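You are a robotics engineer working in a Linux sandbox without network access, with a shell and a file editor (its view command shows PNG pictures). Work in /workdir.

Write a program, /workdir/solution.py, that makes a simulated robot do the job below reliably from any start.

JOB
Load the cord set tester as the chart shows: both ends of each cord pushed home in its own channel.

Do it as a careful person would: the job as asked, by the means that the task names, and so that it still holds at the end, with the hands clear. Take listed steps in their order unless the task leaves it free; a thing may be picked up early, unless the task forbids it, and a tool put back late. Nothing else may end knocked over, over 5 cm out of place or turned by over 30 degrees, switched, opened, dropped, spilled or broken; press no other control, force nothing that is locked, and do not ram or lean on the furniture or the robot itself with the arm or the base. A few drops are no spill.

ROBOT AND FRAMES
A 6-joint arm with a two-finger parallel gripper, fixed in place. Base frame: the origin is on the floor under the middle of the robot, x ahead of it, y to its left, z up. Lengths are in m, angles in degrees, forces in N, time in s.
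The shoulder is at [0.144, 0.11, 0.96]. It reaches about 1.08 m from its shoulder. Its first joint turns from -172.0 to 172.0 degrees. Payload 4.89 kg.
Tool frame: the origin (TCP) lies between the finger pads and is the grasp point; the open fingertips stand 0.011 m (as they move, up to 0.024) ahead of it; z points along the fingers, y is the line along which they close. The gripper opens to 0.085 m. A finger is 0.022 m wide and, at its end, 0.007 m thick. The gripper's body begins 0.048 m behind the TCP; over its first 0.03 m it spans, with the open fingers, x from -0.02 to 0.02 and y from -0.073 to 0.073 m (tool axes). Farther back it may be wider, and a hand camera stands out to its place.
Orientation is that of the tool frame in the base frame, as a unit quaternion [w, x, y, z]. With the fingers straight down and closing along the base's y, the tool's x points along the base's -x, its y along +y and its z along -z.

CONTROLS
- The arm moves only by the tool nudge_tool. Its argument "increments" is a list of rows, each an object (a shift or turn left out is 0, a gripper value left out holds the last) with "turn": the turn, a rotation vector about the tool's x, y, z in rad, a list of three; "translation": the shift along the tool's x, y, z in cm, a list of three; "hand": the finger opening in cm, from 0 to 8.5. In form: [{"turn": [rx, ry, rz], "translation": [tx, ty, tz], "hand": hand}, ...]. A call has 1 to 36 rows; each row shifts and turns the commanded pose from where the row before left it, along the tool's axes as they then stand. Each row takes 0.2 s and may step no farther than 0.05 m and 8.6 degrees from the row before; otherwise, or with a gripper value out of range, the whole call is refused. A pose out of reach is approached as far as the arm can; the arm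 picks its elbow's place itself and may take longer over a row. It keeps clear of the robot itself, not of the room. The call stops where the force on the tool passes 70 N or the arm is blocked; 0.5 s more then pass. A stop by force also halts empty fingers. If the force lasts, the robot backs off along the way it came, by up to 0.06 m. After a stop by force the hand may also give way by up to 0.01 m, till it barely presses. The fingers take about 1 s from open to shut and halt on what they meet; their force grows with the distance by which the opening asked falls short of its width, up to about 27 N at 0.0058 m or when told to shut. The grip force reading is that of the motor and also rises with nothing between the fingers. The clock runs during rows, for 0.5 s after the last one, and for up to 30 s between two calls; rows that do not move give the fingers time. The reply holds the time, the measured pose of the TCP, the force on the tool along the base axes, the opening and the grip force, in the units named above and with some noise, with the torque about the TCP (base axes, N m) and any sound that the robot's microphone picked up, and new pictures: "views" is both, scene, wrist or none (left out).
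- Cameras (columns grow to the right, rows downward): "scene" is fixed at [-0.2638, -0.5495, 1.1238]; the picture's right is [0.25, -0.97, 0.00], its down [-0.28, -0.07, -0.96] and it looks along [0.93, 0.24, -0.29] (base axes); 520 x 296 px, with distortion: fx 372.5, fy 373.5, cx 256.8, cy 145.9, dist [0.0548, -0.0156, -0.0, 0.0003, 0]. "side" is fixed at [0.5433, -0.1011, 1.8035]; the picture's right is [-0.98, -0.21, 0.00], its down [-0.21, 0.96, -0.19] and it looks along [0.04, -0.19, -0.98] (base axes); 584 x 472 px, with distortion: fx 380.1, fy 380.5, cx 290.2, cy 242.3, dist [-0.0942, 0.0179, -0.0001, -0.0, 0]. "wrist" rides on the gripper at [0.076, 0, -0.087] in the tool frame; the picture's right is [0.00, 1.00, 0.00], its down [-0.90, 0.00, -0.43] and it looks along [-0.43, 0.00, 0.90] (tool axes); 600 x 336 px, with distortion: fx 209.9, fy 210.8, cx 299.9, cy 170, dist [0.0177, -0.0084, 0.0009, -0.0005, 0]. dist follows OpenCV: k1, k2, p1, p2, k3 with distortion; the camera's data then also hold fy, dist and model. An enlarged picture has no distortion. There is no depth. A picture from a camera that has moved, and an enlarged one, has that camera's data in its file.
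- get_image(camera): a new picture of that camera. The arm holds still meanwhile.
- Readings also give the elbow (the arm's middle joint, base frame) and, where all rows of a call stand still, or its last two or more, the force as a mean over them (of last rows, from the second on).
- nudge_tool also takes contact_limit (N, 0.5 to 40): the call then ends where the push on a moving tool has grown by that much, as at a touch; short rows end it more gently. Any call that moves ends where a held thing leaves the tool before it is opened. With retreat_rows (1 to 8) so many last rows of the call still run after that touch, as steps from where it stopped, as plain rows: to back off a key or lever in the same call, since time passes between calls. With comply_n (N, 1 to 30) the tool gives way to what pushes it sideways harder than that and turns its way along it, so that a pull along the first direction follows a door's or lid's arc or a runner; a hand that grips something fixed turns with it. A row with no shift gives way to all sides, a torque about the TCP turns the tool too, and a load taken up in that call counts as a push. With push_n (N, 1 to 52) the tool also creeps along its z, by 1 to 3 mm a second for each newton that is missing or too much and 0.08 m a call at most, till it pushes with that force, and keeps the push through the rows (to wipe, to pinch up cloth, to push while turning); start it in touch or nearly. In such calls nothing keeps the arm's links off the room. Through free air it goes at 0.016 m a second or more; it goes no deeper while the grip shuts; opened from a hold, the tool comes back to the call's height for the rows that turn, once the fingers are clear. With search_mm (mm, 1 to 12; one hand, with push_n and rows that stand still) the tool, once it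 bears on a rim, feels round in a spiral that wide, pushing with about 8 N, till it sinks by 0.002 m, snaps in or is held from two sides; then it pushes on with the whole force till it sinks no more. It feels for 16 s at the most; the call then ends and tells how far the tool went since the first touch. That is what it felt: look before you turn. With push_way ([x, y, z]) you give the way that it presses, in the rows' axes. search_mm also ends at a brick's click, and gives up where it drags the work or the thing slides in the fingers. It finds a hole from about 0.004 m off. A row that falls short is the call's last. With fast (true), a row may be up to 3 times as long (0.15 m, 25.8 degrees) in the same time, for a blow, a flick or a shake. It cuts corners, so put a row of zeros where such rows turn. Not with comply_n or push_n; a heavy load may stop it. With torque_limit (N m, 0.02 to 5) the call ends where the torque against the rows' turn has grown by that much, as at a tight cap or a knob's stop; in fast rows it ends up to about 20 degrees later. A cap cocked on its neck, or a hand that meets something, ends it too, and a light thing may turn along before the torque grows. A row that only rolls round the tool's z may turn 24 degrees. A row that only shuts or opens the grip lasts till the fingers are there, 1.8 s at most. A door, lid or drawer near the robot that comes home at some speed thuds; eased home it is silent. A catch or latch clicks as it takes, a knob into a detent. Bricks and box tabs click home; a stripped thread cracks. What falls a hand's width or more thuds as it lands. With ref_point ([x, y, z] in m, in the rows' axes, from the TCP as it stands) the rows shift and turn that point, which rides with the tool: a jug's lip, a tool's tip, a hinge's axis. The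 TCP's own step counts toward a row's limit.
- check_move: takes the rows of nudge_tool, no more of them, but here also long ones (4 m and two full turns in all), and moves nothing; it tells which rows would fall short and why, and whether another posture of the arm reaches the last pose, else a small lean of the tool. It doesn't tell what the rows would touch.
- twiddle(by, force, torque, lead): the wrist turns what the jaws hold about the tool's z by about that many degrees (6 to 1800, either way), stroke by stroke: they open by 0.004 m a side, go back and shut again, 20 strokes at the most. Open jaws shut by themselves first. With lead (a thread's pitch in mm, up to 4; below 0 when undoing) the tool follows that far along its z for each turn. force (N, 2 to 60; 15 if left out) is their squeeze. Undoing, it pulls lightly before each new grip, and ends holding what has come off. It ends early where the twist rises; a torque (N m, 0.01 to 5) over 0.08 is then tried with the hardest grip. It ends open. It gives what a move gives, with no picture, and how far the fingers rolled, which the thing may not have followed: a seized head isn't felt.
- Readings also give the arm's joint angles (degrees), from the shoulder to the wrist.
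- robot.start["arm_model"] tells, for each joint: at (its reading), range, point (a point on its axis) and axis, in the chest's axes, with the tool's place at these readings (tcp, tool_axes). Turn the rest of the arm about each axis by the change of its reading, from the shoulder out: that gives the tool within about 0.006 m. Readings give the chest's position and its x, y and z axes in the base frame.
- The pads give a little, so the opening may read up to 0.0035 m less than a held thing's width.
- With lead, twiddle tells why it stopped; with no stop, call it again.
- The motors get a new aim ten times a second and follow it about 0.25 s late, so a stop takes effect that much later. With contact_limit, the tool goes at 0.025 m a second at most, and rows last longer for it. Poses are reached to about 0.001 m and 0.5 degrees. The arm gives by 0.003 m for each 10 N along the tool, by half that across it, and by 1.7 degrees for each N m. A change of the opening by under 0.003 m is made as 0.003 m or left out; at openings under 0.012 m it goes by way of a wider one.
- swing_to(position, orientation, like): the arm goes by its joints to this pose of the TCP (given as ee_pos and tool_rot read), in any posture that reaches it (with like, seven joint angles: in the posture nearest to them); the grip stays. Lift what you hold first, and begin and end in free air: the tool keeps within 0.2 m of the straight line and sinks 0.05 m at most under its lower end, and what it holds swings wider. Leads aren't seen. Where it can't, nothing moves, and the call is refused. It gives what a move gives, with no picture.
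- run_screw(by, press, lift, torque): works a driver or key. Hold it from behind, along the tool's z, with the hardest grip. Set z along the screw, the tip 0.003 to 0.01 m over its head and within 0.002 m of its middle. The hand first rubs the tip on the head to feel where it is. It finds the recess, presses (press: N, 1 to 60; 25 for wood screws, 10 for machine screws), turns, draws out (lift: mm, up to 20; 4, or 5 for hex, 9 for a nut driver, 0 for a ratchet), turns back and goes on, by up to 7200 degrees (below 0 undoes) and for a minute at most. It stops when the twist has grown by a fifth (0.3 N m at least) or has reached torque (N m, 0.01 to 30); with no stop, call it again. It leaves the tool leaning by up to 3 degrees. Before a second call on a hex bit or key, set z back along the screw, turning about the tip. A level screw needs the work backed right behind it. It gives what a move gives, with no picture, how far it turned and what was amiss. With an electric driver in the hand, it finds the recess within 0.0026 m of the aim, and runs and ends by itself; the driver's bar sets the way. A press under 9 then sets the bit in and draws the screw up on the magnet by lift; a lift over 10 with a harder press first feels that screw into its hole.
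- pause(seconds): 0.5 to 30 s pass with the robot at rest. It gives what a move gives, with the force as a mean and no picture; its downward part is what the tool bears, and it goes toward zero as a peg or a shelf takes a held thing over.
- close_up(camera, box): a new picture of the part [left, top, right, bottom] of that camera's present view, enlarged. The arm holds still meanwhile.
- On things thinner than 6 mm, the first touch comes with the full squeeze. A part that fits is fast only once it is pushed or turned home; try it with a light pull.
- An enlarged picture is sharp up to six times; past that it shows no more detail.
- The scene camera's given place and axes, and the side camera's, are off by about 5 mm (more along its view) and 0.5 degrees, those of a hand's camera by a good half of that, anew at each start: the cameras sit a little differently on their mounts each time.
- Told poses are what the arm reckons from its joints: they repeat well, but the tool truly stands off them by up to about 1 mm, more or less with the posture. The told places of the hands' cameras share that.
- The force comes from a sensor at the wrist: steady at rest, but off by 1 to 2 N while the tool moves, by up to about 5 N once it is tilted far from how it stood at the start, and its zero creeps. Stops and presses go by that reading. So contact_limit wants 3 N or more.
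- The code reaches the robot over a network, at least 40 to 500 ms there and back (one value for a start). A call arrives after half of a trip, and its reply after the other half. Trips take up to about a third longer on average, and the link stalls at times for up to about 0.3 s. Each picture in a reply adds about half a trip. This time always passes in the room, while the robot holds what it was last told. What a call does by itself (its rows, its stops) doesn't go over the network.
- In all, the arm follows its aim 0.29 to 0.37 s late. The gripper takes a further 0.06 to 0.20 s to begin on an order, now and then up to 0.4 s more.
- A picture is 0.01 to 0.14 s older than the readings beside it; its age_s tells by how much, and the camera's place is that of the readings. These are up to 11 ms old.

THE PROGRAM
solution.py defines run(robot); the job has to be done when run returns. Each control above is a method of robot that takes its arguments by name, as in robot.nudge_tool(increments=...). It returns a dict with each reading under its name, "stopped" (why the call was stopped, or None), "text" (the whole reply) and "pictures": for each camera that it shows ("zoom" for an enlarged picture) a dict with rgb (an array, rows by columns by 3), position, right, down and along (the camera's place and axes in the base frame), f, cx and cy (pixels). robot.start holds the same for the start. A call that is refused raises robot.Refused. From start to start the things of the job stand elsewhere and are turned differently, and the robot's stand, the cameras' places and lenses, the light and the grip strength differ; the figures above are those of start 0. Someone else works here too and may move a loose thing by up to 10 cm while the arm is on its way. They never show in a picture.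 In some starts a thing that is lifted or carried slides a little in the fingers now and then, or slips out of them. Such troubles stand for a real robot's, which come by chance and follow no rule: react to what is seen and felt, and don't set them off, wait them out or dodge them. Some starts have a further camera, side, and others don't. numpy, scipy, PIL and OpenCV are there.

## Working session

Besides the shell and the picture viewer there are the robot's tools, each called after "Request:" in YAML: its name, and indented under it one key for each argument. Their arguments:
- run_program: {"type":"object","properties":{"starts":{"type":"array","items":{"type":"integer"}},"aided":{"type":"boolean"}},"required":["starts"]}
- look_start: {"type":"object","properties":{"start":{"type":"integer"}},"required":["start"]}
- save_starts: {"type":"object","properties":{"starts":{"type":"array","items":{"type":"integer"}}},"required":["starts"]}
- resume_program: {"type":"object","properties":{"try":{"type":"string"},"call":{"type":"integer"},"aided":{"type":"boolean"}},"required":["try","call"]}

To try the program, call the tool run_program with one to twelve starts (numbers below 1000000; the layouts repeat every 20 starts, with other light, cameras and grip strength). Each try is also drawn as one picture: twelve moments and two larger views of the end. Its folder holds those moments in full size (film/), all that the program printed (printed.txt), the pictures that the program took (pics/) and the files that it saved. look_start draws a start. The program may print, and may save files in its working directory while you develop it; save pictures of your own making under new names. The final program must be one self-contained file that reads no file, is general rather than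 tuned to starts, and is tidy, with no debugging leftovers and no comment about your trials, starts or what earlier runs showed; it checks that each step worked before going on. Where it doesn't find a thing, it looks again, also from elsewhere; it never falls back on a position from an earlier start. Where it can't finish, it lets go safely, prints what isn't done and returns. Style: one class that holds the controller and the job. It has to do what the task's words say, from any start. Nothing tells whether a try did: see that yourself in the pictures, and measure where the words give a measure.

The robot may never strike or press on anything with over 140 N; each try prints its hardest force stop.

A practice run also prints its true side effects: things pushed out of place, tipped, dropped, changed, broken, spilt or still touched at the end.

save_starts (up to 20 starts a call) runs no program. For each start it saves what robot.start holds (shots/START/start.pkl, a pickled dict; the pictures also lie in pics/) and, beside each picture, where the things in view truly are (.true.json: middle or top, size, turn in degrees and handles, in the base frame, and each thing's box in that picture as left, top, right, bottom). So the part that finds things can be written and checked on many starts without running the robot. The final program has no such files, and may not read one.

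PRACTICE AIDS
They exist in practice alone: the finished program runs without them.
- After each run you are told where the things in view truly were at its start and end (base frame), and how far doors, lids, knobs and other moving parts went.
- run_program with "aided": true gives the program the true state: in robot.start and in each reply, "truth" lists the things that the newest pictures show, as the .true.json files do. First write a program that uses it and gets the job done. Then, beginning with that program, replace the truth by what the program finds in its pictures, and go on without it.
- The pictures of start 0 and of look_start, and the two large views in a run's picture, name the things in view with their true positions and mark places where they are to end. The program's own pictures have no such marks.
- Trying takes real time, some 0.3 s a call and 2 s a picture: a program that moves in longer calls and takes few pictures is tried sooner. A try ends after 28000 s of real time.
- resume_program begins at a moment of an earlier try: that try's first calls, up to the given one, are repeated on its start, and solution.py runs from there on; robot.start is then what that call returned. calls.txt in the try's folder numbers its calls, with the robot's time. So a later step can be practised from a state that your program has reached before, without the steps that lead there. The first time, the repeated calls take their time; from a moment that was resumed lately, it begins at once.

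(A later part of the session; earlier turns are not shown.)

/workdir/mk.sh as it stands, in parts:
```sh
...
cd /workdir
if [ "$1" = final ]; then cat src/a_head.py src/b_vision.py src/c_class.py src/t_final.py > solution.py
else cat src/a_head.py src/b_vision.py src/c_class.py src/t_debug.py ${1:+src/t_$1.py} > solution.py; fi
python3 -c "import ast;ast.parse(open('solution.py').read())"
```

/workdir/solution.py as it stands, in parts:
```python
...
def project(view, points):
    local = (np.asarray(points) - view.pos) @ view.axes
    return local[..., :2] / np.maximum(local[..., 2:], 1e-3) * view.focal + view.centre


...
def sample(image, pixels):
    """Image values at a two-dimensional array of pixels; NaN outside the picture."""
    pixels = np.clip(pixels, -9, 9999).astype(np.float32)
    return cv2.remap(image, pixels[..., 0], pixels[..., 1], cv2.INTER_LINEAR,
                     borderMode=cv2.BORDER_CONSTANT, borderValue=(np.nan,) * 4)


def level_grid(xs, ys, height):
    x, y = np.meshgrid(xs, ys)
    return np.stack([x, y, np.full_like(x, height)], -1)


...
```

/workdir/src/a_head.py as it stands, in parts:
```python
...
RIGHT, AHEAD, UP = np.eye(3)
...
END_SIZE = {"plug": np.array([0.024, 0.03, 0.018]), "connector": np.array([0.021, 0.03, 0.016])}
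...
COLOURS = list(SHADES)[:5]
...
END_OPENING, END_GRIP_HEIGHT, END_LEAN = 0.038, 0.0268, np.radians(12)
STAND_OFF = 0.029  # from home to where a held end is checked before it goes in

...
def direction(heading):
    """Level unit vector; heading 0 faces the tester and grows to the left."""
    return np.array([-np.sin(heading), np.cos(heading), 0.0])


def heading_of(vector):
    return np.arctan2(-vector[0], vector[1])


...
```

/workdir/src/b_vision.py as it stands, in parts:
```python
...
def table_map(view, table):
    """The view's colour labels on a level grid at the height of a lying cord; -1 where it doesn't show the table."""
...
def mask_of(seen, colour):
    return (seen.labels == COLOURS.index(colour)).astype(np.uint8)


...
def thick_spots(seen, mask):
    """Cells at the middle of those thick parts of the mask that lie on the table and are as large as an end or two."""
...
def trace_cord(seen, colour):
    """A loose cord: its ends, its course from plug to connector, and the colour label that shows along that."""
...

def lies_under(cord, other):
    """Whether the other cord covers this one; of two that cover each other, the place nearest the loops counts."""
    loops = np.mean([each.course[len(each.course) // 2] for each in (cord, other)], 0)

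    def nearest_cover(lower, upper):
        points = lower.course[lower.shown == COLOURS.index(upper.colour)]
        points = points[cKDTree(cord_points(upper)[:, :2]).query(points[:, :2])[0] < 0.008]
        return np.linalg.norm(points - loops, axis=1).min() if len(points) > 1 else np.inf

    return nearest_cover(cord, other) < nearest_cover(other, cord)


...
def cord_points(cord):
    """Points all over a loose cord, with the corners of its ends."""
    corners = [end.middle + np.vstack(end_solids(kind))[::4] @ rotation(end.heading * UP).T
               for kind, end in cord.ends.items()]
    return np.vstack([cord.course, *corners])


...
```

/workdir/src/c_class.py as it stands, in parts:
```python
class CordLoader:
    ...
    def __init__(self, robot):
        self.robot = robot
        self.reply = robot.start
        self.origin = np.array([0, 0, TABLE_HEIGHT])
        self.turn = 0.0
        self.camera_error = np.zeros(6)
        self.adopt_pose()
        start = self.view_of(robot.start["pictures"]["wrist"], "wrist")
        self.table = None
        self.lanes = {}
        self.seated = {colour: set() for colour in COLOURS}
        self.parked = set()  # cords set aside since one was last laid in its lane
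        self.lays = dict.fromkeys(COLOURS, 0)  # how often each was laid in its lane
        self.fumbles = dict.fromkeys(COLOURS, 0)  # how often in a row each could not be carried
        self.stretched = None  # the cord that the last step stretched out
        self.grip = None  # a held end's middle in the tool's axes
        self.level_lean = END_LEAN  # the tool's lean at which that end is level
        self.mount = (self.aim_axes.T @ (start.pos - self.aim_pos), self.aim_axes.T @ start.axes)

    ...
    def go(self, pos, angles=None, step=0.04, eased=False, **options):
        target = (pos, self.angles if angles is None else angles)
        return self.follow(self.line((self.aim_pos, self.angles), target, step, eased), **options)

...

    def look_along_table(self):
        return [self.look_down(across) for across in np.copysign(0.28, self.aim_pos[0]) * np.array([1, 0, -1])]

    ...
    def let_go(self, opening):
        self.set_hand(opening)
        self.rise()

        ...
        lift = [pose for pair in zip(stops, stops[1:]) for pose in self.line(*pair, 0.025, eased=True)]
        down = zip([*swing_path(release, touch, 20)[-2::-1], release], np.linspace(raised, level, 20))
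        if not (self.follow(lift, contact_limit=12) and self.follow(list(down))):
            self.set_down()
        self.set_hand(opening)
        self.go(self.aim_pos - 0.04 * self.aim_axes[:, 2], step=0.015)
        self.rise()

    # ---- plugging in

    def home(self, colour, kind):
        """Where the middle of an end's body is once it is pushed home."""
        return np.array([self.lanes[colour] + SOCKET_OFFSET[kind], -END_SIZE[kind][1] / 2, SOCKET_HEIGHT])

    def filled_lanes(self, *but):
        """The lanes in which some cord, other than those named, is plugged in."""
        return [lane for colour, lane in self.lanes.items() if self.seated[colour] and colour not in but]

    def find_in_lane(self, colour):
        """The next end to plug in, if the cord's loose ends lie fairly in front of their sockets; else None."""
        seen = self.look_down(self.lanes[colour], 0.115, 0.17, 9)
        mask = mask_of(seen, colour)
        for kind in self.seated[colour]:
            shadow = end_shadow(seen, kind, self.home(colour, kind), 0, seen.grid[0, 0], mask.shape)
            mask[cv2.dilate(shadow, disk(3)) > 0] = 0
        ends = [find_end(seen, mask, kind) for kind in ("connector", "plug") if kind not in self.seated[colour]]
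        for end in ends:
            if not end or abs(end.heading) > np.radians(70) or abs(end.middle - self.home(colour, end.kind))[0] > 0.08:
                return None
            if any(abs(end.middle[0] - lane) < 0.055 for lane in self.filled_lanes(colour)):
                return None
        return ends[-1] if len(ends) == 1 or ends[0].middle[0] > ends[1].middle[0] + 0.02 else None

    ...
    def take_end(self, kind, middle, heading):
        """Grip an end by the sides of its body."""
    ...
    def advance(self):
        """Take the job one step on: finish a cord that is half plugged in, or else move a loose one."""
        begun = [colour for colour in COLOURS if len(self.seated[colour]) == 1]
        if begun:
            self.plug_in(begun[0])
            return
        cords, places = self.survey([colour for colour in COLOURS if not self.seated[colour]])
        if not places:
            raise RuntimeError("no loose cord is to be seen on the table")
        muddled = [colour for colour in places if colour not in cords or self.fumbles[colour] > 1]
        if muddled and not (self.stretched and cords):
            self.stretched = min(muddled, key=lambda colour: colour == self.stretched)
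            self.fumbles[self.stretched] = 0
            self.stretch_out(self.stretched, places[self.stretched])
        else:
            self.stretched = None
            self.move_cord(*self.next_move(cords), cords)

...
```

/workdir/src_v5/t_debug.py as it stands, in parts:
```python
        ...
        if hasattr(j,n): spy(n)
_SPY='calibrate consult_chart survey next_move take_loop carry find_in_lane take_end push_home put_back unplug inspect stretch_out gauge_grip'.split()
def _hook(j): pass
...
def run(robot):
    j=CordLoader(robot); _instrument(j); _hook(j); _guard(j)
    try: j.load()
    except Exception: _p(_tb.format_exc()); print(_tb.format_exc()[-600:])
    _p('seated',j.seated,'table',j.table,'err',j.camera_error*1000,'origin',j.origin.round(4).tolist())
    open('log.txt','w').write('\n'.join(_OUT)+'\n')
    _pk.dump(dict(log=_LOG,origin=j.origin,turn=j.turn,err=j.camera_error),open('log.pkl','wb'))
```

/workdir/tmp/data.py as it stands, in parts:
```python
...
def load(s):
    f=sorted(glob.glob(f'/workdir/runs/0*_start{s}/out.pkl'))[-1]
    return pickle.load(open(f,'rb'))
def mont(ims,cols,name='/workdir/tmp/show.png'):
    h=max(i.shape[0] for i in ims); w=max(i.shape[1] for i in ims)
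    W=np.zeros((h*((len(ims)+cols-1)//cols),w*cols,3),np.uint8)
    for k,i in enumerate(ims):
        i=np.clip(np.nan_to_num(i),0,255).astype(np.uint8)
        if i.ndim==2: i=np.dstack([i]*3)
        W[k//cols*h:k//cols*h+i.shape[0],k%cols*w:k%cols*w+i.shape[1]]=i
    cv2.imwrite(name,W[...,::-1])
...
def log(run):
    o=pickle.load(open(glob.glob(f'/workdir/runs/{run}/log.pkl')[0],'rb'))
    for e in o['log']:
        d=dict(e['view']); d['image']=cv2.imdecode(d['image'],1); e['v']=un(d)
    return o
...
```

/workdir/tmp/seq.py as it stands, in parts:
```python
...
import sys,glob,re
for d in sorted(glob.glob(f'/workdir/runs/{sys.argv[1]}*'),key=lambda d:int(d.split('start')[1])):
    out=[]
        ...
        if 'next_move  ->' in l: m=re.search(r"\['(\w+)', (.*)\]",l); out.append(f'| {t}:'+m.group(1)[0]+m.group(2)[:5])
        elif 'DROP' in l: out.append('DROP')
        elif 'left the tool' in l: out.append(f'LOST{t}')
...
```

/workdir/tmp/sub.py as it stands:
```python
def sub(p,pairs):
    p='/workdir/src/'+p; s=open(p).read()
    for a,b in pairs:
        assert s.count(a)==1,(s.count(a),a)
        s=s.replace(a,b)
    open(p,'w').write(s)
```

View /workdir/tmp/show.png

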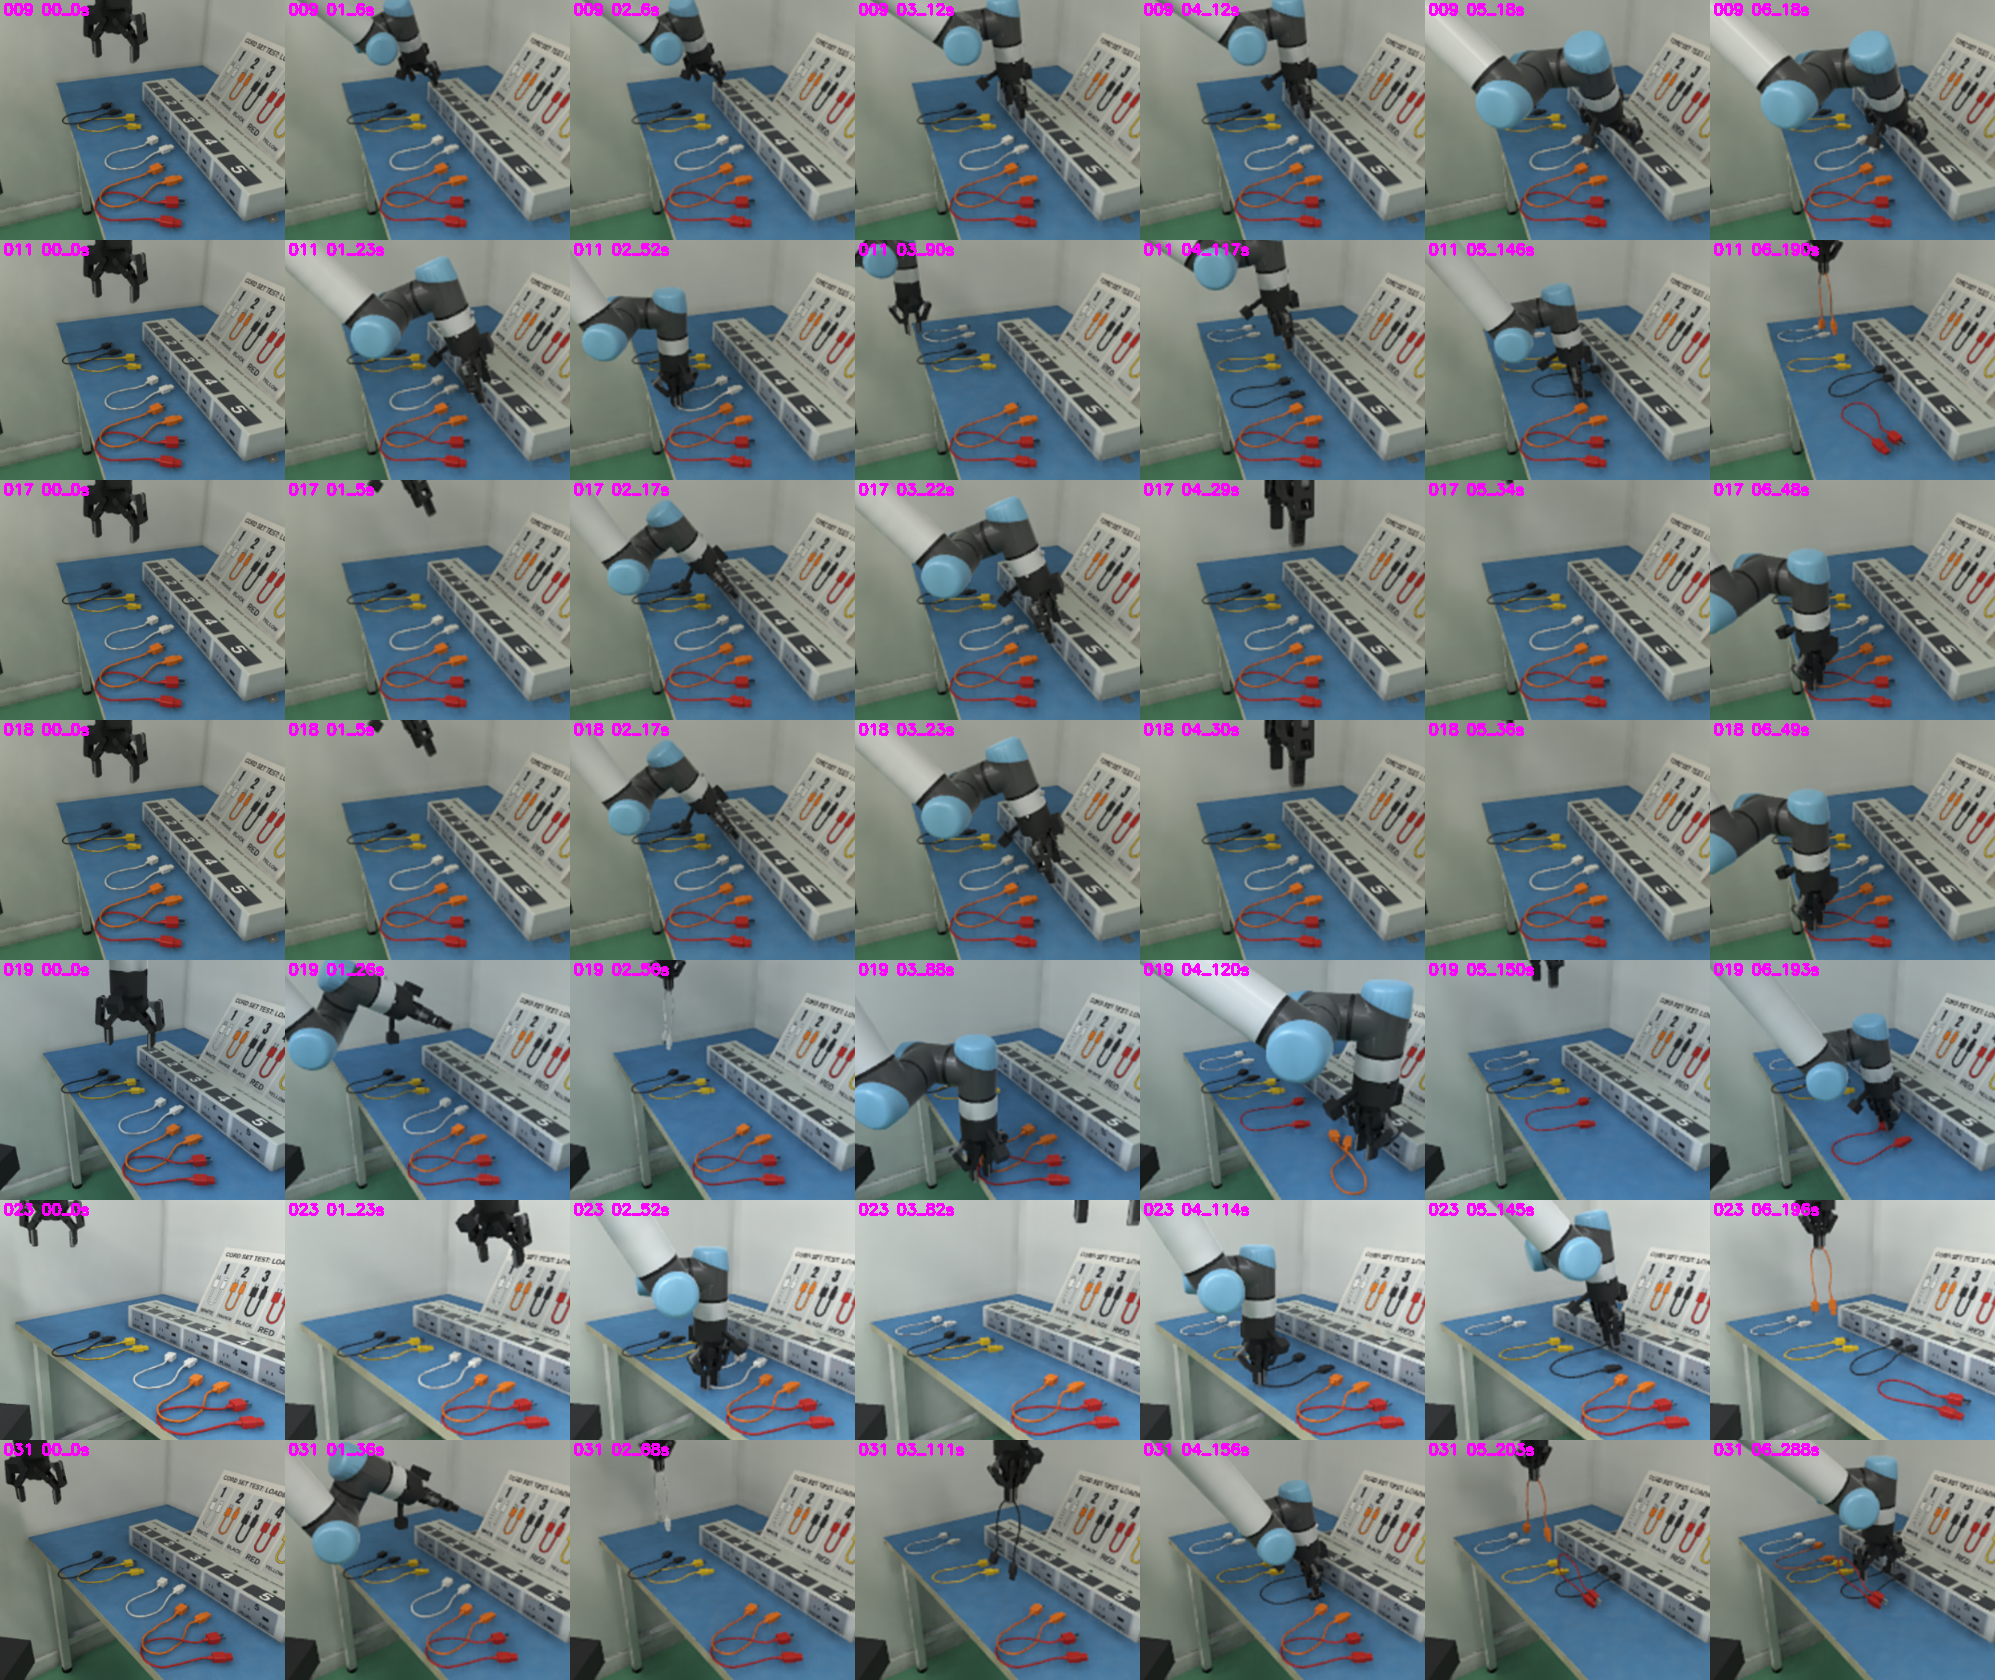

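```bash
cd /workdir && ls runs | tr '\n' ' '; cat tmp/sv2.py; cat tmp/mkres.py
```

```text
003_start0 004_start0 005_start0 006_start0 007_start0 008_start0 008_start1 008_start2 009_start10 009_start11 009_start12 009_start13 009_start14 009_start3 009_start4 009_start5 009_start6 009_start7 009_start8 009_start9 010_start1 011_start11 011_start12 011_start13 011_start2 012_start15 012_start16 012_start17 012_start18 012_start19 013_start20 013_start23 013_start27 013_start31 014_start20 014_start23 014_start27 014_start31 015_start20 015_start23 015_start27 015_start31 016_start100 016_start101 016_start103 016_start104 016_start105 016_start106 016_start107 016_start108 016_start109 016_start110 016_start114 016_start119 017_start11 017_start12 017_start13 017_start19 017_start9 018_start11 018_start12 018_start13 018_start19 018_start9 019_start109 019_start29 019_start32 019_start33 019_start39 019_start51 020_start109 021_start109 022_start109 023_start202 023_start209 023_start211 023_start212 023_start213 023_start215 023_start216 023_start217 023_start218 023_start219 023_start229 023_start231 024_start211 025_start219 026_start219 027_start219 028_start211 029_start300 029_start301 029_start303 029_start304 029_start305 029_start306 029_start307 029_start308 029_start310 029_start311 029_start314 029_start319 030_start311 031_start400 031_start402 031_start405 031_start409 031_start411 031_start412 031_start413 031_start415 031_start416 031_start417 031_start418 031_start419 """sv2.py run t,t,..: the central survey picture nearest after each time (or lane picture for t<0)"""
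from data import *
o=log(sys.argv[1]); ims=[]
for t in map(float,sys.argv[2].split(',')):
    es=[e for e in o['log'] if 'look_down' in e['who'] and (t<0 or abs(e['v'].pos[0])<0.1 and 'survey' in e['who'])]
    e=min(es,key=lambda e:abs(e['t']-abs(t)))
    im=np.ascontiguousarray(e['v'].image[::-1,::-1].astype(np.uint8)); cv2.putText(im,'%.0f'%e['t'],(3,330),0,0.7,(255,0,255),2); ims.append(cv2.resize(im,None,fx=.75,fy=.75))
mont(ims,4)
"""mkres.py run seated(comma list) < body : builds solution.py for resume_program; body is the text of work()"""
import sys,pickle,re,os,textwrap
o=pickle.load(open(f'/workdir/runs/{sys.argv[1]}/log.pkl','rb'))
head=open('/workdir/src/t_res.py').read().split('def _hook')[0]
body=sys.stdin.read()
s=head+f'''def _hook(j):
    j.move_frame(np.array({o['origin'].tolist()})-j.origin,{float(o['turn'])}); j.adopt_pose(); j.camera_error=np.array({o['err'].tolist()})
    j.lanes=dict(zip(COLOURS,LANES)); j.table=SimpleNamespace(left=-0.616,right=0.527,front=-0.295)
    for c in {sys.argv[2].split(',') if sys.argv[2] else []}: j.seated[c]=set(END_SIZE)
    def shot(): j.view_of(j.robot.get_image(camera='wrist')['pictures']['wrist'],'wrist')
'''+textwrap.indent(body,'    ')
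open('/workdir/src/t_r.py','w').write(s); os.system('/workdir/mk.sh r')
```

```bash
cd /workdir && cat tmp/data.py; cd tmp && cat > clasps.py <<'E'
from data import *
import glob,pickle
runs='029_start300 029_start301 023_start202 029_start303 029_start304 029_start305 029_start306 029_start307 029_start308 023_start209 029_start310 029_start311 023_start212 023_start213 029_start314 023_start215 023_start216 023_start217 023_start218 029_start319 023_start229 023_start231 023_start211 019_start32 019_start33 019_start39 019_start51'.split()
table=SimpleNamespace(left=-0.616,right=0.527,front=-0.295)
out={}; ims=[]
for r in runs:
    o=log(r)
    es=[e for e in o['log'] if 'look_down' in e['who'] and 'survey' in e['who']][:3]
    if not es: es=[e for e in o['log'] if 'look_along_table' in e['who'] and 'work' not in e['who'][:3]][:3]
    maps=[table_map(e['v'],table) for e in es]
    cords={}
    for c in COLOURS:
        sp=sorted([(s,s.grid[p]) for s in maps for p in thick_spots(s,mask_of(s,c))],key=lambda p:abs(p[1][0]-p[0].view.pos[0]))
        for s,_ in sp:
            k=trace_cord(s,c)
            if k: cords[c]=k; break
    out[r]=(cords,[e['v'] for e in es])
    def cover(lo,up):
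        p=lo.course[lo.shown==COLOURS.index(up.colour)]
        return len(p[cKDTree(cord_points(up)[:, :2]).query(p[:, :2])[0] < 0.008]) if len(p) else 0
    print(r,len(cords),[(a,b,cover(cords[a],cords[b]),cover(cords[b],cords[a])) for a,b in itertools.combinations(cords,2) if cover(cords[a],cords[b])+cover(cords[b],cords[a])>0],flush=True)
pickle.dump(out,open('clasps.pkl','wb'))
E
python3 clasps.py
```

```text
import sys,pickle,glob,numpy as np,cv2
sys.path.insert(0,'/workdir')
from types import SimpleNamespace
def un(d):
    v=SimpleNamespace(**d); v.image=v.image.astype(np.float32); return v
def load(s):
    f=sorted(glob.glob(f'/workdir/runs/0*_start{s}/out.pkl'))[-1]
    return pickle.load(open(f,'rb'))
def mont(ims,cols,name='/workdir/tmp/show.png'):
    h=max(i.shape[0] for i in ims); w=max(i.shape[1] for i in ims)
    W=np.zeros((h*((len(ims)+cols-1)//cols),w*cols,3),np.uint8)
    for k,i in enumerate(ims):
        i=np.clip(np.nan_to_num(i),0,255).astype(np.uint8)
        if i.ndim==2: i=np.dstack([i]*3)
        W[k//cols*h:k//cols*h+i.shape[0],k%cols*w:k%cols*w+i.shape[1]]=i
    cv2.imwrite(name,W[...,::-1])
import json
def pic(f):
    d=json.load(open(f[:-4]+'.json')); d['rgb']=cv2.imread(f)[...,::-1].copy(); return d
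def log(run):
    o=pickle.load(open(glob.glob(f'/workdir/runs/{run}/log.pkl')[0],'rb'))
    for e in o['log']:
        d=dict(e['view']); d['image']=cv2.imdecode(d['image'],1); e['v']=un(d)
    return o
PAL=np.array([[255,255,255],[255,140,0],[0,0,0],[255,0,0],[255,255,0],[60,110,170],[70,140,100],[120,200,150],[128,128,128],[90,0,90]],np.uint8)
def mapof(v):
    import solution as S
    return S.table_map(v)Traceback (most recent call last):
  File "/workdir/tmp/clasps.py", line 10, in <module>
    maps=[table_map(e['v'],table) for e in es]
          ^^^^^^^^^
NameError: name 'table_map' is not defined
```

```bash
cd /workdir && cp solution.py tmp/final_031.py && rm -rf src_v5 && cp -r src src_v5 && cd tmp && sed -i 's/^import glob,pickle/import glob,pickle\nfrom solution import */' clasps.py && python3 clasps.py
```

```text
029_start300 5 []
029_start301 5 []
023_start202 5 []
029_start303 5 []
029_start304 5 []
029_start305 5 []
029_start306 5 []
029_start307 5 [('white', 'yellow', 0, 14)]
029_start308 5 []
023_start209 5 [('white', 'yellow', 5, 6)]
029_start310 5 []
029_start311 5 [('white', 'orange', 6, 7)]
023_start212 5 [('white', 'orange', 9, 0), ('black', 'yellow', 5, 3)]
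023_start213 5 [('orange', 'red', 5, 6), ('black', 'yellow', 0, 6)]
029_start314 5 [('white', 'yellow', 11, 0)]
023_start215 5 []
023_start216 5 []
023_start217 5 []
023_start218 5 []
029_start319 5 [('black', 'yellow', 4, 3)]
023_start229 5 [('white', 'yellow', 5, 11)]
023_start231 5 [('white', 'orange', 6, 6)]
023_start211 5 [('white', 'orange', 5, 7)]
019_start32 5 [('white', 'orange', 9, 0), ('black', 'yellow', 5, 3)]
019_start33 5 [('orange', 'red', 5, 7), ('black', 'yellow', 0, 6)]
019_start39 5 [('black', 'yellow', 5, 3)]
019_start51 5 [('white', 'orange', 5, 6)]
```

```bash
cd /workdir/tmp && cat > clasp_show.py <<'E'
from data import *
from solution import *
import pickle
D=pickle.load(open('clasps.pkl','rb'))
table=SimpleNamespace(left=-0.616,right=0.527,front=-0.295)
ims=[]
for r,a,b in [('023_start209','white','yellow'),('029_start311','white','orange'),('023_start212','black','yellow'),('023_start213','orange','red'),('029_start319','black','yellow'),('023_start212','white','orange'),('029_start307','white','yellow'),('029_start314','white','yellow')]:
    cords,views=D[r]
    m=np.vstack([cords[a].course,cords[b].course]).mean(0)
    v=min(views,key=lambda v:abs(v.pos[0]-m[0]))
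    g=level_grid(np.arange(-.14,.14,.00062)+m[0],np.arange(0.0,-.33,-.00062),0.003)
    im=np.nan_to_num(sample(v.image,project(v,g))).astype(np.uint8)
    cv2.putText(im,r,(3,20),0,0.7,(255,0,255),2); ims.append(im)
mont(ims,4)
E
python3 clasp_show.py
```

```text
(no output)
```

View /workdir/tmp/show.png

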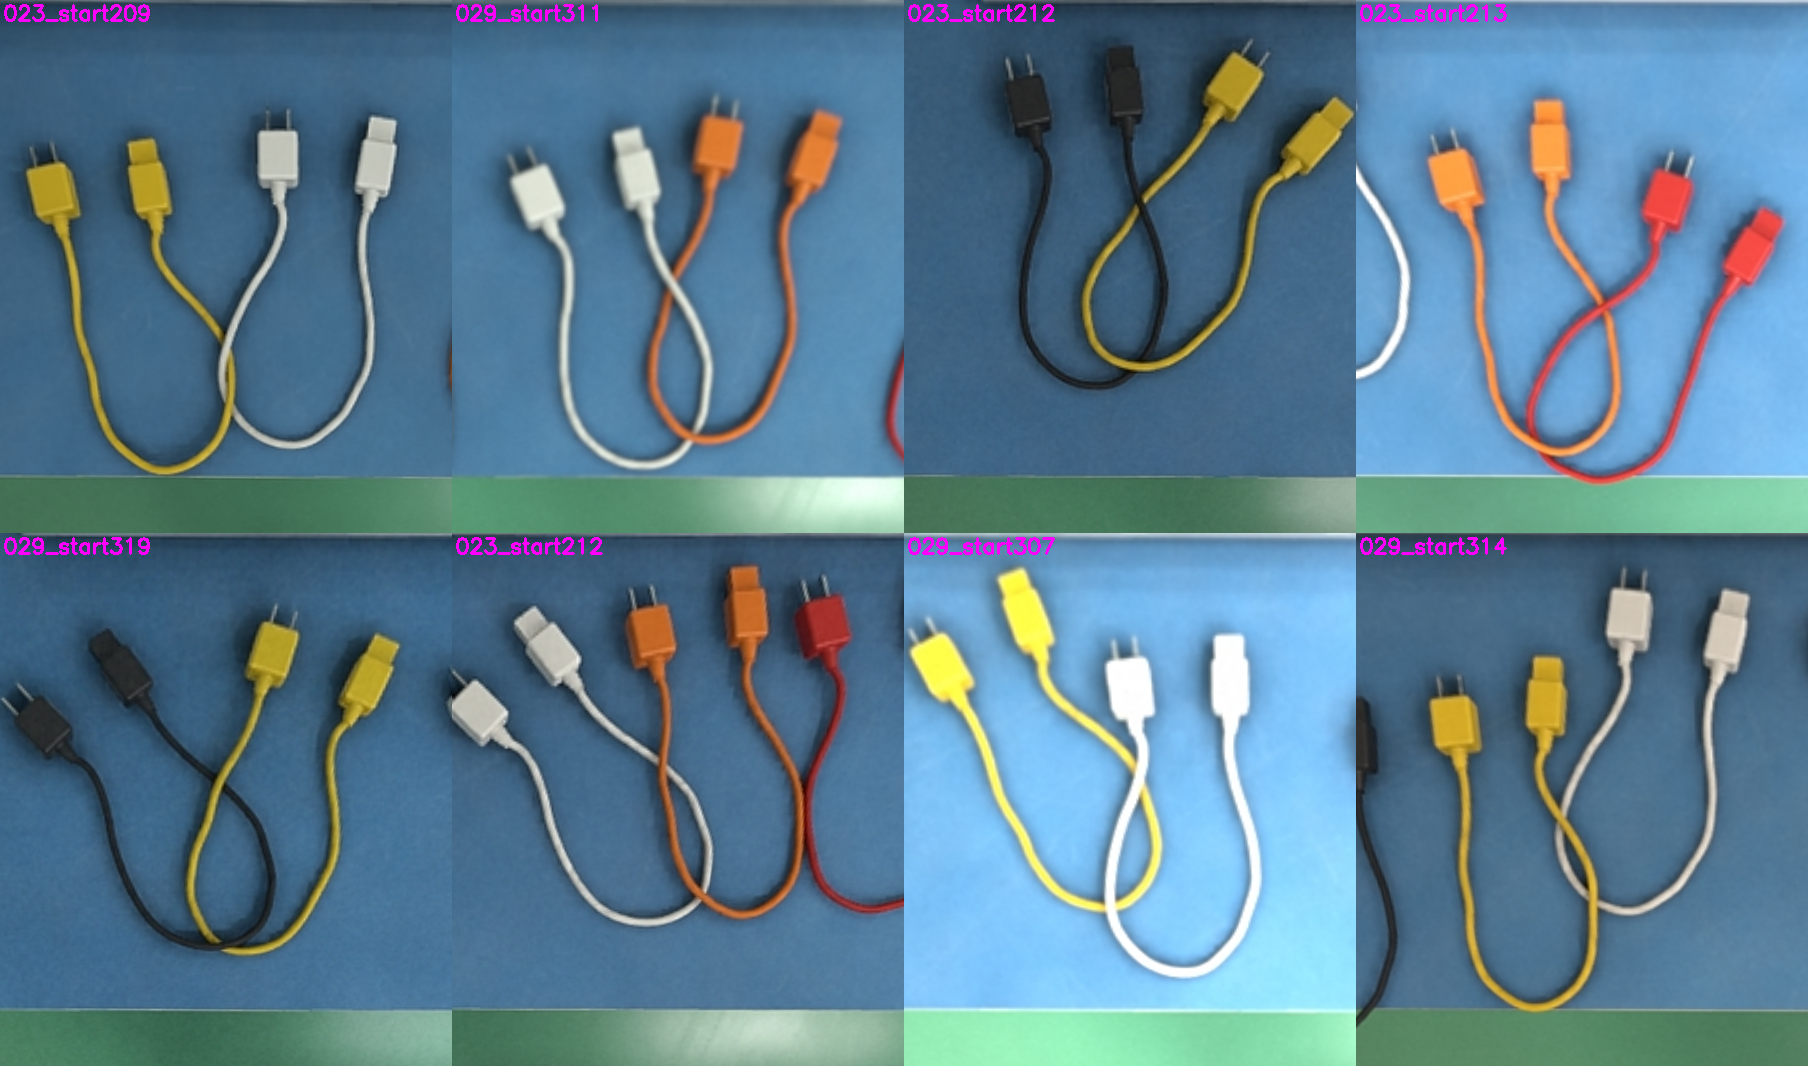

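```bash
cd /workdir && cat tmp/sub.py && cd tmp && python3 - <<'E'
from sub import sub
sub('b_vision.py',[('''def lies_under(cord, other):
    """Whether the other cord covers this one; of two that cover each other, the place nearest the loops counts."""
    loops = np.mean([each.course[len(each.course) // 2] for each in (cord, other)], 0)

    def nearest_cover(lower, upper):
        points = lower.course[lower.shown == COLOURS.index(upper.colour)]
        points = points[cKDTree(cord_points(upper)[:, :2]).query(points[:, :2])[0] < 0.008]
        return np.linalg.norm(points - loops, axis=1).min() if len(points) > 1 else np.inf

    return nearest_cover(cord, other) < nearest_cover(other, cord)
''','''def covered_points(lower, upper):
    """The points of a cord's course at which another cord lies on it."""
    points = lower.course[lower.shown == COLOURS.index(upper.colour)]
    points = points[cKDTree(cord_points(upper)[:, :2]).query(points[:, :2])[0] < 0.008]
    return points if len(points) > 1 else points[:0]


def lies_under(cord, other):
    """Whether the other cord covers this one; of two that cover each other, the place nearest the loops counts."""
    loops = np.mean([each.course[len(each.course) // 2] for each in (cord, other)], 0)
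    under, over = (np.linalg.norm(covered_points(*pair) - loops, axis=1).min(initial=np.inf)
                   for pair in ((cord, other), (other, cord)))
    return under < over


def unwinding(cord, other):
    """For a cord that runs in under another's loop and out over its leg: the end to lift back in, else None.

    With the end come the place between the other's legs where it belongs, and its heading there.
    """
    over = covered_points(other, cord)
    if not (len(over) and lies_under(cord, other)):
        return None
    crossing = cord.run[np.linalg.norm(cord.course - over.mean(0), axis=1).argmin()]
    end = cord.ends["plug" if crossing < cord.run[-1] / 2 else "connector"]
    first, second = (each.middle for each in other.ends.values())
    mouth, across = (first + second) / 2, second - first
    heading = heading_of(mouth - other.course[len(other.course) // 2])
    outside = abs((end.middle - mouth) @ across) > across @ across / 2
    if not outside or np.linalg.norm(across) < 0.05 or max(abs(heading), abs(end.heading)) > END_ASKEW:
        return None
    return end, mouth - 0.045 * direction(heading), heading
''')])
sub('a_head.py',[('''STAND_OFF = 0.029''','''END_ASKEW = np.radians(70)  # the most that an end may point away from the tester to be taken by its sides
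STAND_OFF = 0.029''')])
sub('c_class.py',[('''abs(end.heading) > np.radians(70) or''','''abs(end.heading) > END_ASKEW or'''),
('''        self.stretched = None  # the cord that''','''        self.unwinds = dict.fromkeys(COLOURS, 0)  # how often each was to be unwound from another
        self.stretched = None  # the cord that'''),
('''    # ---- plugging in
''','''    def unwind(self, end, place, heading):
        """Lift an end over the cord that its own is wound round, and set it down at `place`."""
        if not self.take_end(end.kind, end.middle, end.heading):
            return
        start, shift = self.aim_pos.copy(), (place - end.middle) * [1, 1, 0]
        if (self.go(start + 0.04 * UP, step=0.01, contact_limit=8)
                and self.go(start + shift + 0.04 * UP, [heading, END_LEAN, 0], step=0.01, contact_limit=8)):
            start += shift
        self.go(np.array([*self.aim_pos[:2], start[2] + 0.003]), step=0.007, contact_limit=5)
        self.let_go(END_SIZE[end.kind][0] + 0.008)

    # ---- plugging in
'''),
('''        if muddled and not (self.stretched and cords):''','''        wound = [(cord.colour, move) for cord, other in itertools.permutations(cords.values(), 2)
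                 if self.unwinds[cord.colour] < 2 and (move := unwinding(cord, other))]
        if wound:
            self.unwinds[wound[0][0]] += 1
            self.unwind(*wound[0][1])
        elif muddled and not (self.stretched and cords):'''),
])
sub('c_class.py',[('''        if (self.go(start + 0.04 * UP, step=0.01, contact_limit=8)
                and self.go(start + shift + 0.04 * UP, [heading, END_LEAN, 0], step=0.01, contact_limit=8)):
            start += shift
''','''        if self.go(start + 0.04 * UP, step=0.01, contact_limit=8):
            self.go(start + shift + 0.04 * UP, [heading, END_LEAN, 0], step=0.01, contact_limit=8)
''')])
sub('t_debug.py',[("stretch_out gauge_grip'","stretch_out gauge_grip unwind'")])
E
sed -i "s/        elif 'DROP' in l/        elif ' unwind [' in l: out.append(f'| {t}:UNWIND')\n        elif 'DROP' in l/" seq.py
cd /workdir && ./mk.sh && cd tmp && python3 - <<'E'
from data import *
from solution import *
import pickle
D=pickle.load(open('clasps.pkl','rb'))
np.set_printoptions(precision=0,suppress=True)
for r,(cords,views) in D.items():
    for a,b in itertools.permutations(cords.values(),2):
        m=unwinding(a,b)
        if m: print(r,a.colour,b.colour,m[0].kind,m[0].middle*1000,round(np.degrees(m[0].heading)),'->',m[1]*1000,round(np.degrees(m[2])))
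E
```

```text
def sub(p,pairs):
    p='/workdir/src/'+p; s=open(p).read()
    for a,b in pairs:
        assert s.count(a)==1,(s.count(a),a)
        s=s.replace(a,b)
    open(p,'w').write(s)
023_start209 white yellow plug [ -18. -102.    9.] 2 -> [-116. -164.    8.] 13
029_start311 white orange connector [  42. -111.    8.] 14 -> [ 109. -142.    8.] -11
023_start212 black yellow connector [-240.  -63.    8.] 6 -> [-171. -112.    8.] -32
023_start213 red orange plug [ 231. -126.    9.] -18 -> [ 142. -149.    8.] 14
029_start319 yellow black plug [-173.  -78.    9.] -16 -> [-263. -144.    8.] 31
023_start229 white yellow plug [ -19. -101.    9.] 0 -> [-117. -164.    8.] 13
023_start231 white orange connector [  41. -112.    8.] 14 -> [ 109. -143.    8.] -11
023_start211 white orange connector [  42. -111.    8.] 14 -> [ 110. -141.    8.] -11
019_start32 black yellow connector [-240.  -63.    8.] 8 -> [-172. -113.    8.] -31
019_start33 red orange plug [ 233. -126.    9.] -18 -> [ 144. -149.    8.] 14
019_start39 yellow black plug [-173.  -77.    9.] -18 -> [-264. -145.    8.] 31
019_start51 white orange connector [  41. -113.    8.] 14 -> [ 109. -143.    8.] -11
```

Request:
run_program:
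  starts: [429,431,432,433,439]

```text
start 429: the program ran to its end; ended at 778 s after 356 calls; force stops 0; side effects: none; picture: runs/032_start429/film.png
truly, at the start (base frame, m): white cord middle [0.369, -0.348, 0.745]; white plug middle [0.457, -0.415, 0.749], turned -134.0 degrees; white connector middle [0.411, -0.454, 0.748], turned -144.0 degrees; orange cord middle [0.276, -0.453, 0.744]; orange plug middle [0.357, -0.532, 0.749], turned -148.0 degrees; orange connector middle [0.305, -0.562, 0.748], turned -156.0 degrees; black cord middle [0.544, -0.106, 0.744]; black plug middle [0.637, -0.171, 0.749], turned -132.0 degrees; black connector middle [0.59, -0.209, 0.748], turned -140.0 degrees; red cord middle [0.159, -0.547, 0.744]; red plug middle [0.255, -0.605, 0.749], turned -128.0 degrees; red connector middle [0.211, -0.646, 0.748], turned -136.0 degrees; yellow cord middle [0.425, -0.272, 0.746]; yellow plug middle [0.54, -0.303, 0.749], turned -122.0 degrees; yellow connector middle [0.499, -0.346, 0.748], turned -125.0 degrees
truly, at the end (base frame, m): white cord middle [0.609, -0.234, 0.761]; white plug middle [0.7, -0.293, 0.78], turned -135.0 degrees; white connector middle [0.66, -0.332, 0.78], turned -135.0 degrees; orange cord middle [0.514, -0.328, 0.761]; orange plug middle [0.612, -0.381, 0.78], turned -135.0 degrees; orange connector middle [0.572, -0.42, 0.78], turned -135.0 degrees; black cord middle [0.433, -0.41, 0.761]; black plug middle [0.523, -0.469, 0.78], turned -135.0 degrees; black connector middle [0.483, -0.509, 0.78], turned -135.0 degrees; red cord middle [0.346, -0.498, 0.76]; red plug middle [0.435, -0.558, 0.78], turned -135.0 degrees; red connector middle [0.395, -0.597, 0.78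], turned -135.0 degrees; yellow cord middle [0.247, -0.595, 0.761]; yellow plug middle [0.347, -0.646, 0.78], turned -135.0 degrees; yellow connector middle [0.307, -0.686, 0.78], turned -135.0 degrees
All cords are plugged in.

start 431: the program ran to its end; ended at 750 s after 387 calls; force stops 0; side effects: none; picture: runs/032_start431/film.png
truly, at the start (base frame, m): white cord middle [0.472, -0.227, 0.744]; white plug middle [0.584, -0.255, 0.749], turned -112.0 degrees; white connector middle [0.548, -0.307, 0.749], turned -121.0 degrees; orange cord middle [0.444, -0.281, 0.745]; orange plug middle [0.527, -0.356, 0.749], turned -146.0 degrees; orange connector middle [0.48, -0.391, 0.748], turned -155.0 degrees; black cord middle [0.74, 0.051, 0.744]; black plug middle [0.804, -0.042, 0.749], turned -153.0 degrees; black connector middle [0.747, -0.062, 0.748], turned -161.0 degrees; red cord middle [0.313, -0.37, 0.744]; red plug middle [0.386, -0.456, 0.749], turned -146.0 degrees; red connector middle [0.331, -0.481, 0.748], turned -154.0 degrees; yellow cord middle [0.571, -0.101, 0.744]; yellow plug middle [0.678, -0.136, 0.749], turned -125.0 degrees; yellow connector middle [0.645, -0.186, 0.748], turned -133.0 degrees
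truly, at the end (base frame, m): white cord middle [0.75, -0.092, 0.761]; white plug middle [0.841, -0.151, 0.78], turned -135.0 degrees; white connector middle [0.802, -0.19, 0.78], turned -135.0 degrees; orange cord middle [0.654, -0.188, 0.761]; orange plug middle [0.753, -0.24, 0.78], turned -135.0 degrees; orange connector middle [0.713, -0.279, 0.78], turned -135.0 degrees; black cord middle [0.575, -0.268, 0.76]; black plug middle [0.665, -0.328, 0.78], turned -135.0 degrees; black connector middle [0.625, -0.367, 0.78], turned -135.0 degrees; red cord middle [0.487, -0.356, 0.76]; red plug middle [0.576, -0.416, 0.78], turned -135.0 degrees; red connector middle [0.536, -0.456, 0.78], turned -135.0 degrees; yellow cord middle [0.388, -0.454, 0.761]; yellow plug middle [0.488, -0.505, 0.78], turned -135.0 degrees; yellow connector middle [0.448, -0.544, 0.78], turned -135.0 degrees
All cords are plugged in.

start 432: the program ran to its end; ended at 685 s after 350 calls; force stops 0; side effects: none; picture: runs/032_start432/film.png
truly, at the start (base frame, m): white cord middle [0.424, -0.406, 0.744]; white plug middle [0.535, -0.388, 0.749], turned -89.0 degrees; white connector middle [0.528, -0.447, 0.748], turned -97.0 degrees; orange cord middle [0.386, -0.462, 0.746]; orange plug middle [0.494, -0.497, 0.749], turned -123.0 degrees; orange connector middle [0.461, -0.547, 0.748], turned -130.0 degrees; black cord middle [0.681, -0.159, 0.744]; black plug middle [0.784, -0.205, 0.749], turned -122.0 degrees; black connector middle [0.746, -0.251, 0.749], turned -129.0 degrees; red cord middle [0.32, -0.528, 0.744]; red plug middle [0.424, -0.576, 0.749], turned -121.0 degrees; red connector middle [0.376, -0.627, 0.748], turned -135.0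 degrees; yellow cord middle [0.651, -0.201, 0.745]; yellow plug middle [0.703, -0.303, 0.749], turned -169.0 degrees; yellow connector middle [0.644, -0.313, 0.748], turned -176.0 degrees
truly, at the end (base frame, m): white cord middle [0.715, -0.199, 0.761]; white plug middle [0.806, -0.257, 0.78], turned -135.0 degrees; white connector middle [0.766, -0.296, 0.78], turned -135.0 degrees; orange cord middle [0.62, -0.293, 0.761]; orange plug middle [0.718, -0.346, 0.78], turned -135.0 degrees; orange connector middle [0.678, -0.385, 0.78], turned -135.0 degrees; black cord middle [0.539, -0.375, 0.76]; black plug middle [0.629, -0.434, 0.78], turned -135.0 degrees; black connector middle [0.589, -0.473, 0.78], turned -135.0 degrees; red cord middle [0.451, -0.462, 0.76]; red plug middle [0.541, -0.522, 0.78], turned -135.0 degrees; red connector middle [0.501, -0.562, 0.78], turned -135.0 degrees; yellow cord middle [0.352, -0.561, 0.763]; yellow plug middle [0.453, -0.611, 0.78], turned -135.0 degrees; yellow connector middle [0.413, -0.65, 0.78], turned -135.0 degrees
All cords are plugged in.

start 433: the program ran to its end; ended at 595 s after 349 calls; force stops 0; side effects: none; picture: runs/032_start433/film.png
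truly, at the start (base frame, m): white cord middle [0.415, -0.432, 0.744]; white plug middle [0.524, -0.461, 0.749], turned -113.0 degrees; white connector middle [0.493, -0.512, 0.748], turned -121.0 degrees; orange cord middle [0.29, -0.496, 0.745]; orange plug middle [0.397, -0.527, 0.749], turned -119.0 degrees; orange connector middle [0.369, -0.58, 0.748], turned -133.0 degrees; black cord middle [0.558, -0.175, 0.745]; black plug middle [0.666, -0.21, 0.749], turned -112.0 degrees; black connector middle [0.632, -0.26, 0.748], turned -126.0 degrees; red cord middle [0.239, -0.511, 0.745]; red plug middle [0.296, -0.61, 0.749], turned -153.0 degrees; red connector middle [0.237, -0.621, 0.748], turned -166.0 degrees; yellow cord middle [0.542, -0.255, 0.744]; yellow plug middle [0.623, -0.333, 0.749], turned -151.0 degrees; yellow connector middle [0.571, -0.365, 0.748], turned -157.0 degrees
truly, at the end (base frame, m): white cord middle [0.644, -0.269, 0.761]; white plug middle [0.735, -0.328, 0.78], turned -135.0 degrees; white connector middle [0.695, -0.367, 0.78], turned -135.0 degrees; orange cord middle [0.549, -0.364, 0.765]; orange plug middle [0.647, -0.416, 0.78], turned -135.0 degrees; orange connector middle [0.607, -0.456, 0.78], turned -135.0 degrees; black cord middle [0.468, -0.445, 0.76]; black plug middle [0.559, -0.505, 0.78], turned -135.0 degrees; black connector middle [0.519, -0.544, 0.78], turned -135.0 degrees; red cord middle [0.381, -0.533, 0.763]; red plug middle [0.47, -0.593, 0.78], turned -135.0 degrees; red connector middle [0.43, -0.633, 0.78], turned -135.0 degrees; yellow cord middle [0.282, -0.631, 0.761]; yellow plug middle [0.382, -0.682, 0.78], turned -135.0 degrees; yellow connector middle [0.342, -0.721, 0.78], turned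 -135.0 degrees
All cords are plugged in.

start 439: the program ran to its end; ended at 714 s after 394 calls; force stops 0; side effects: none; picture: runs/032_start439/film.png
truly, at the start (base frame, m): white cord middle [0.432, -0.356, 0.744]; white plug middle [0.541, -0.387, 0.749], turned -114.0 degrees; white connector middle [0.509, -0.438, 0.748], turned -122.0 degrees; orange cord middle [0.373, -0.462, 0.744]; orange plug middle [0.474, -0.514, 0.749], turned -132.0 degrees; orange connector middle [0.433, -0.558, 0.748], turned -140.0 degrees; black cord middle [0.607, -0.202, 0.745]; black plug middle [0.721, -0.19, 0.749], turned -91.0 degrees; black connector middle [0.707, -0.249, 0.748], turned -99.0 degrees; red cord middle [0.209, -0.562, 0.744]; red plug middle [0.312, -0.608, 0.749], turned -120.0 degrees; red connector middle [0.273, -0.654, 0.748], turned -128.0 degrees; yellow cord middle [0.575, -0.24, 0.745]; yellow plug middle [0.653, -0.322, 0.749], turned -152.0 degrees; yellow connector middle [0.599, -0.35, 0.748], turned -160.0 degrees
truly, at the end (base frame, m): white cord middle [0.68, -0.233, 0.76]; white plug middle [0.771, -0.293, 0.78], turned -135.0 degrees; white connector middle [0.731, -0.332, 0.779], turned -135.0 degrees; orange cord middle [0.584, -0.329, 0.761]; orange plug middle [0.682, -0.381, 0.78], turned -135.0 degrees; orange connector middle [0.643, -0.42, 0.78], turned -135.0 degrees; black cord middle [0.504, -0.409, 0.768]; black plug middle [0.594, -0.469, 0.78], turned -135.0 degrees; black connector middle [0.554, -0.509, 0.78], turned -135.0 degrees; red cord middle [0.416, -0.498, 0.76]; red plug middle [0.506, -0.558, 0.78], turned -135.0 degrees; red connector middle [0.466, -0.597, 0.78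], turned -135.0 degrees; yellow cord middle [0.317, -0.595, 0.761]; yellow plug middle [0.417, -0.646, 0.78], turned -135.0 degrees; yellow connector middle [0.377, -0.686, 0.78], turned -135.0 degrees
All cords are plugged in.
```

```bash
cd /workdir && python3 tmp/seq.py 032; grep -h -B5 " unwind " runs/032*/log.txt | grep -v "survey\|consult\|calib" | cut -c1-170; cd tmp && cat > allsv.py <<'E'
"""allsv.py prefix n: the first n surveys of every run as top views"""
from data import *
from solution import *
ims=[]; n=int(sys.argv[2]); first=int(sys.argv[3]) if len(sys.argv)>3 else 0
for d in sorted(glob.glob(f'/workdir/runs/{sys.argv[1]}*')):
    o=log(d.split('/')[-1])
    es=[e for e in o['log'] if 'look_along_table' in e['who'] and 'survey' in e['who']]
    for k in range(first,first+n):
        g=level_grid(np.arange(-.56,.56,.0024),np.arange(0.02,-.34,-.0024),0.003)
        tri=es[3*k:3*k+3]
        if len(tri)<3: ims.append(np.zeros(g.shape)); continue
        S=np.array([sample(cv2.GaussianBlur(e['v'].image,(0,0),.6),project(e['v'],g)) for e in tri])
        w=np.array([abs(g[...,0]-e['v'].pos[0]) for e in tri]).argmin(0)
        im=np.nan_to_num(np.take_along_axis(S,w[None,...,None],0)[0]).astype(np.uint8).copy()
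        cv2.putText(im,d[-3:]+' t%.0f'%tri[-1]['t'],(3,14),0,0.5,(255,0,255),2); ims.append(im)
mont(ims,4 if n%4==0 else n)
E
python3 allsv.py 032 8
```

```text
032_start429 | 87:UNWIND | 96:o-0.44 | 146:b0.149 | 196:w-0.25 + miss278 p-6 + | 322:b0.0 + + | 430:r0.125 + + | 537:y0.25 + + | 646:o-0.12 + +
032_start431 | 73:UNWIND | 86:b-0.44 | 130:r0.452 | 177:y0.25 + + | 285:o-0.12 + + | 380:w-0.25 + + | 475:b0.0 nolane516 unplug524 | 532:b0.0 + + | 633:r0.125 + +
032_start432 | 77:UNWIND | 86:o-0.42 | 132:w0.405 | 175:r0.125 + + | 272:y0.25 + + | 370:b0.0 + + | 464:w-0.25 + + | 567:o-0.12 + +
032_start433 | 65:UNWIND | 72:w-0.44 | 113:b0.0 + + | 201:o-0.30 | 243:r0.125 + + | 326:y0.25 + + | 412:o-0.12 + + | 496:w-0.25 + +
032_start439 | 72:UNWIND | 80:w-0.44 | 123:b0.0 fail179 nolane190 unplug197 | 205:b0.0 + + | 294:o0.428 | 333:r0.125 + + | 423:y0.25 + + | 516:w-0.25 + + | 604:o-0.12 + +
t72 take_end ['plug', array([ -18. , -100.8,    9. ])] -> True open 23.9
t87 unwind ['plug [ -18.  -100.8    9. ] 0° s0.95', array([-116.9, -163.5,    8.5])] -> None 
--
t61 take_end ['connector', array([  41.7, -111.7,    8. ])] -> True open 21.1
t73 unwind ['connector [  41.7 -111.7    8. ] 14° s0.93', array([ 109.2, -141.8,    8.5])] -> None 
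--
t64 take_end ['connector', array([-240.4,  -61.9,    8. ])] -> True open 21.1
t77 unwind ['connector [-240.4  -61.9    8. ] 8° s0.86', array([-171.6, -111.6,    8.5])] -> None 
--
t53 take_end ['plug', array([ 231.9, -125.9,    9. ])] -> True open 24.0
t65 unwind ['plug [ 231.9 -125.9    9. ] -16° s0.90', array([ 142.5, -149.5,    8.5])] -> None 
--
t59 take_end ['plug', array([-173.6,  -77.7,    9. ])] -> True open 24.0
t72 unwind ['plug [-173.6  -77.7    9. ] -16° s0.93', array([-263.8, -144.2,    8.5])] -> None 
```

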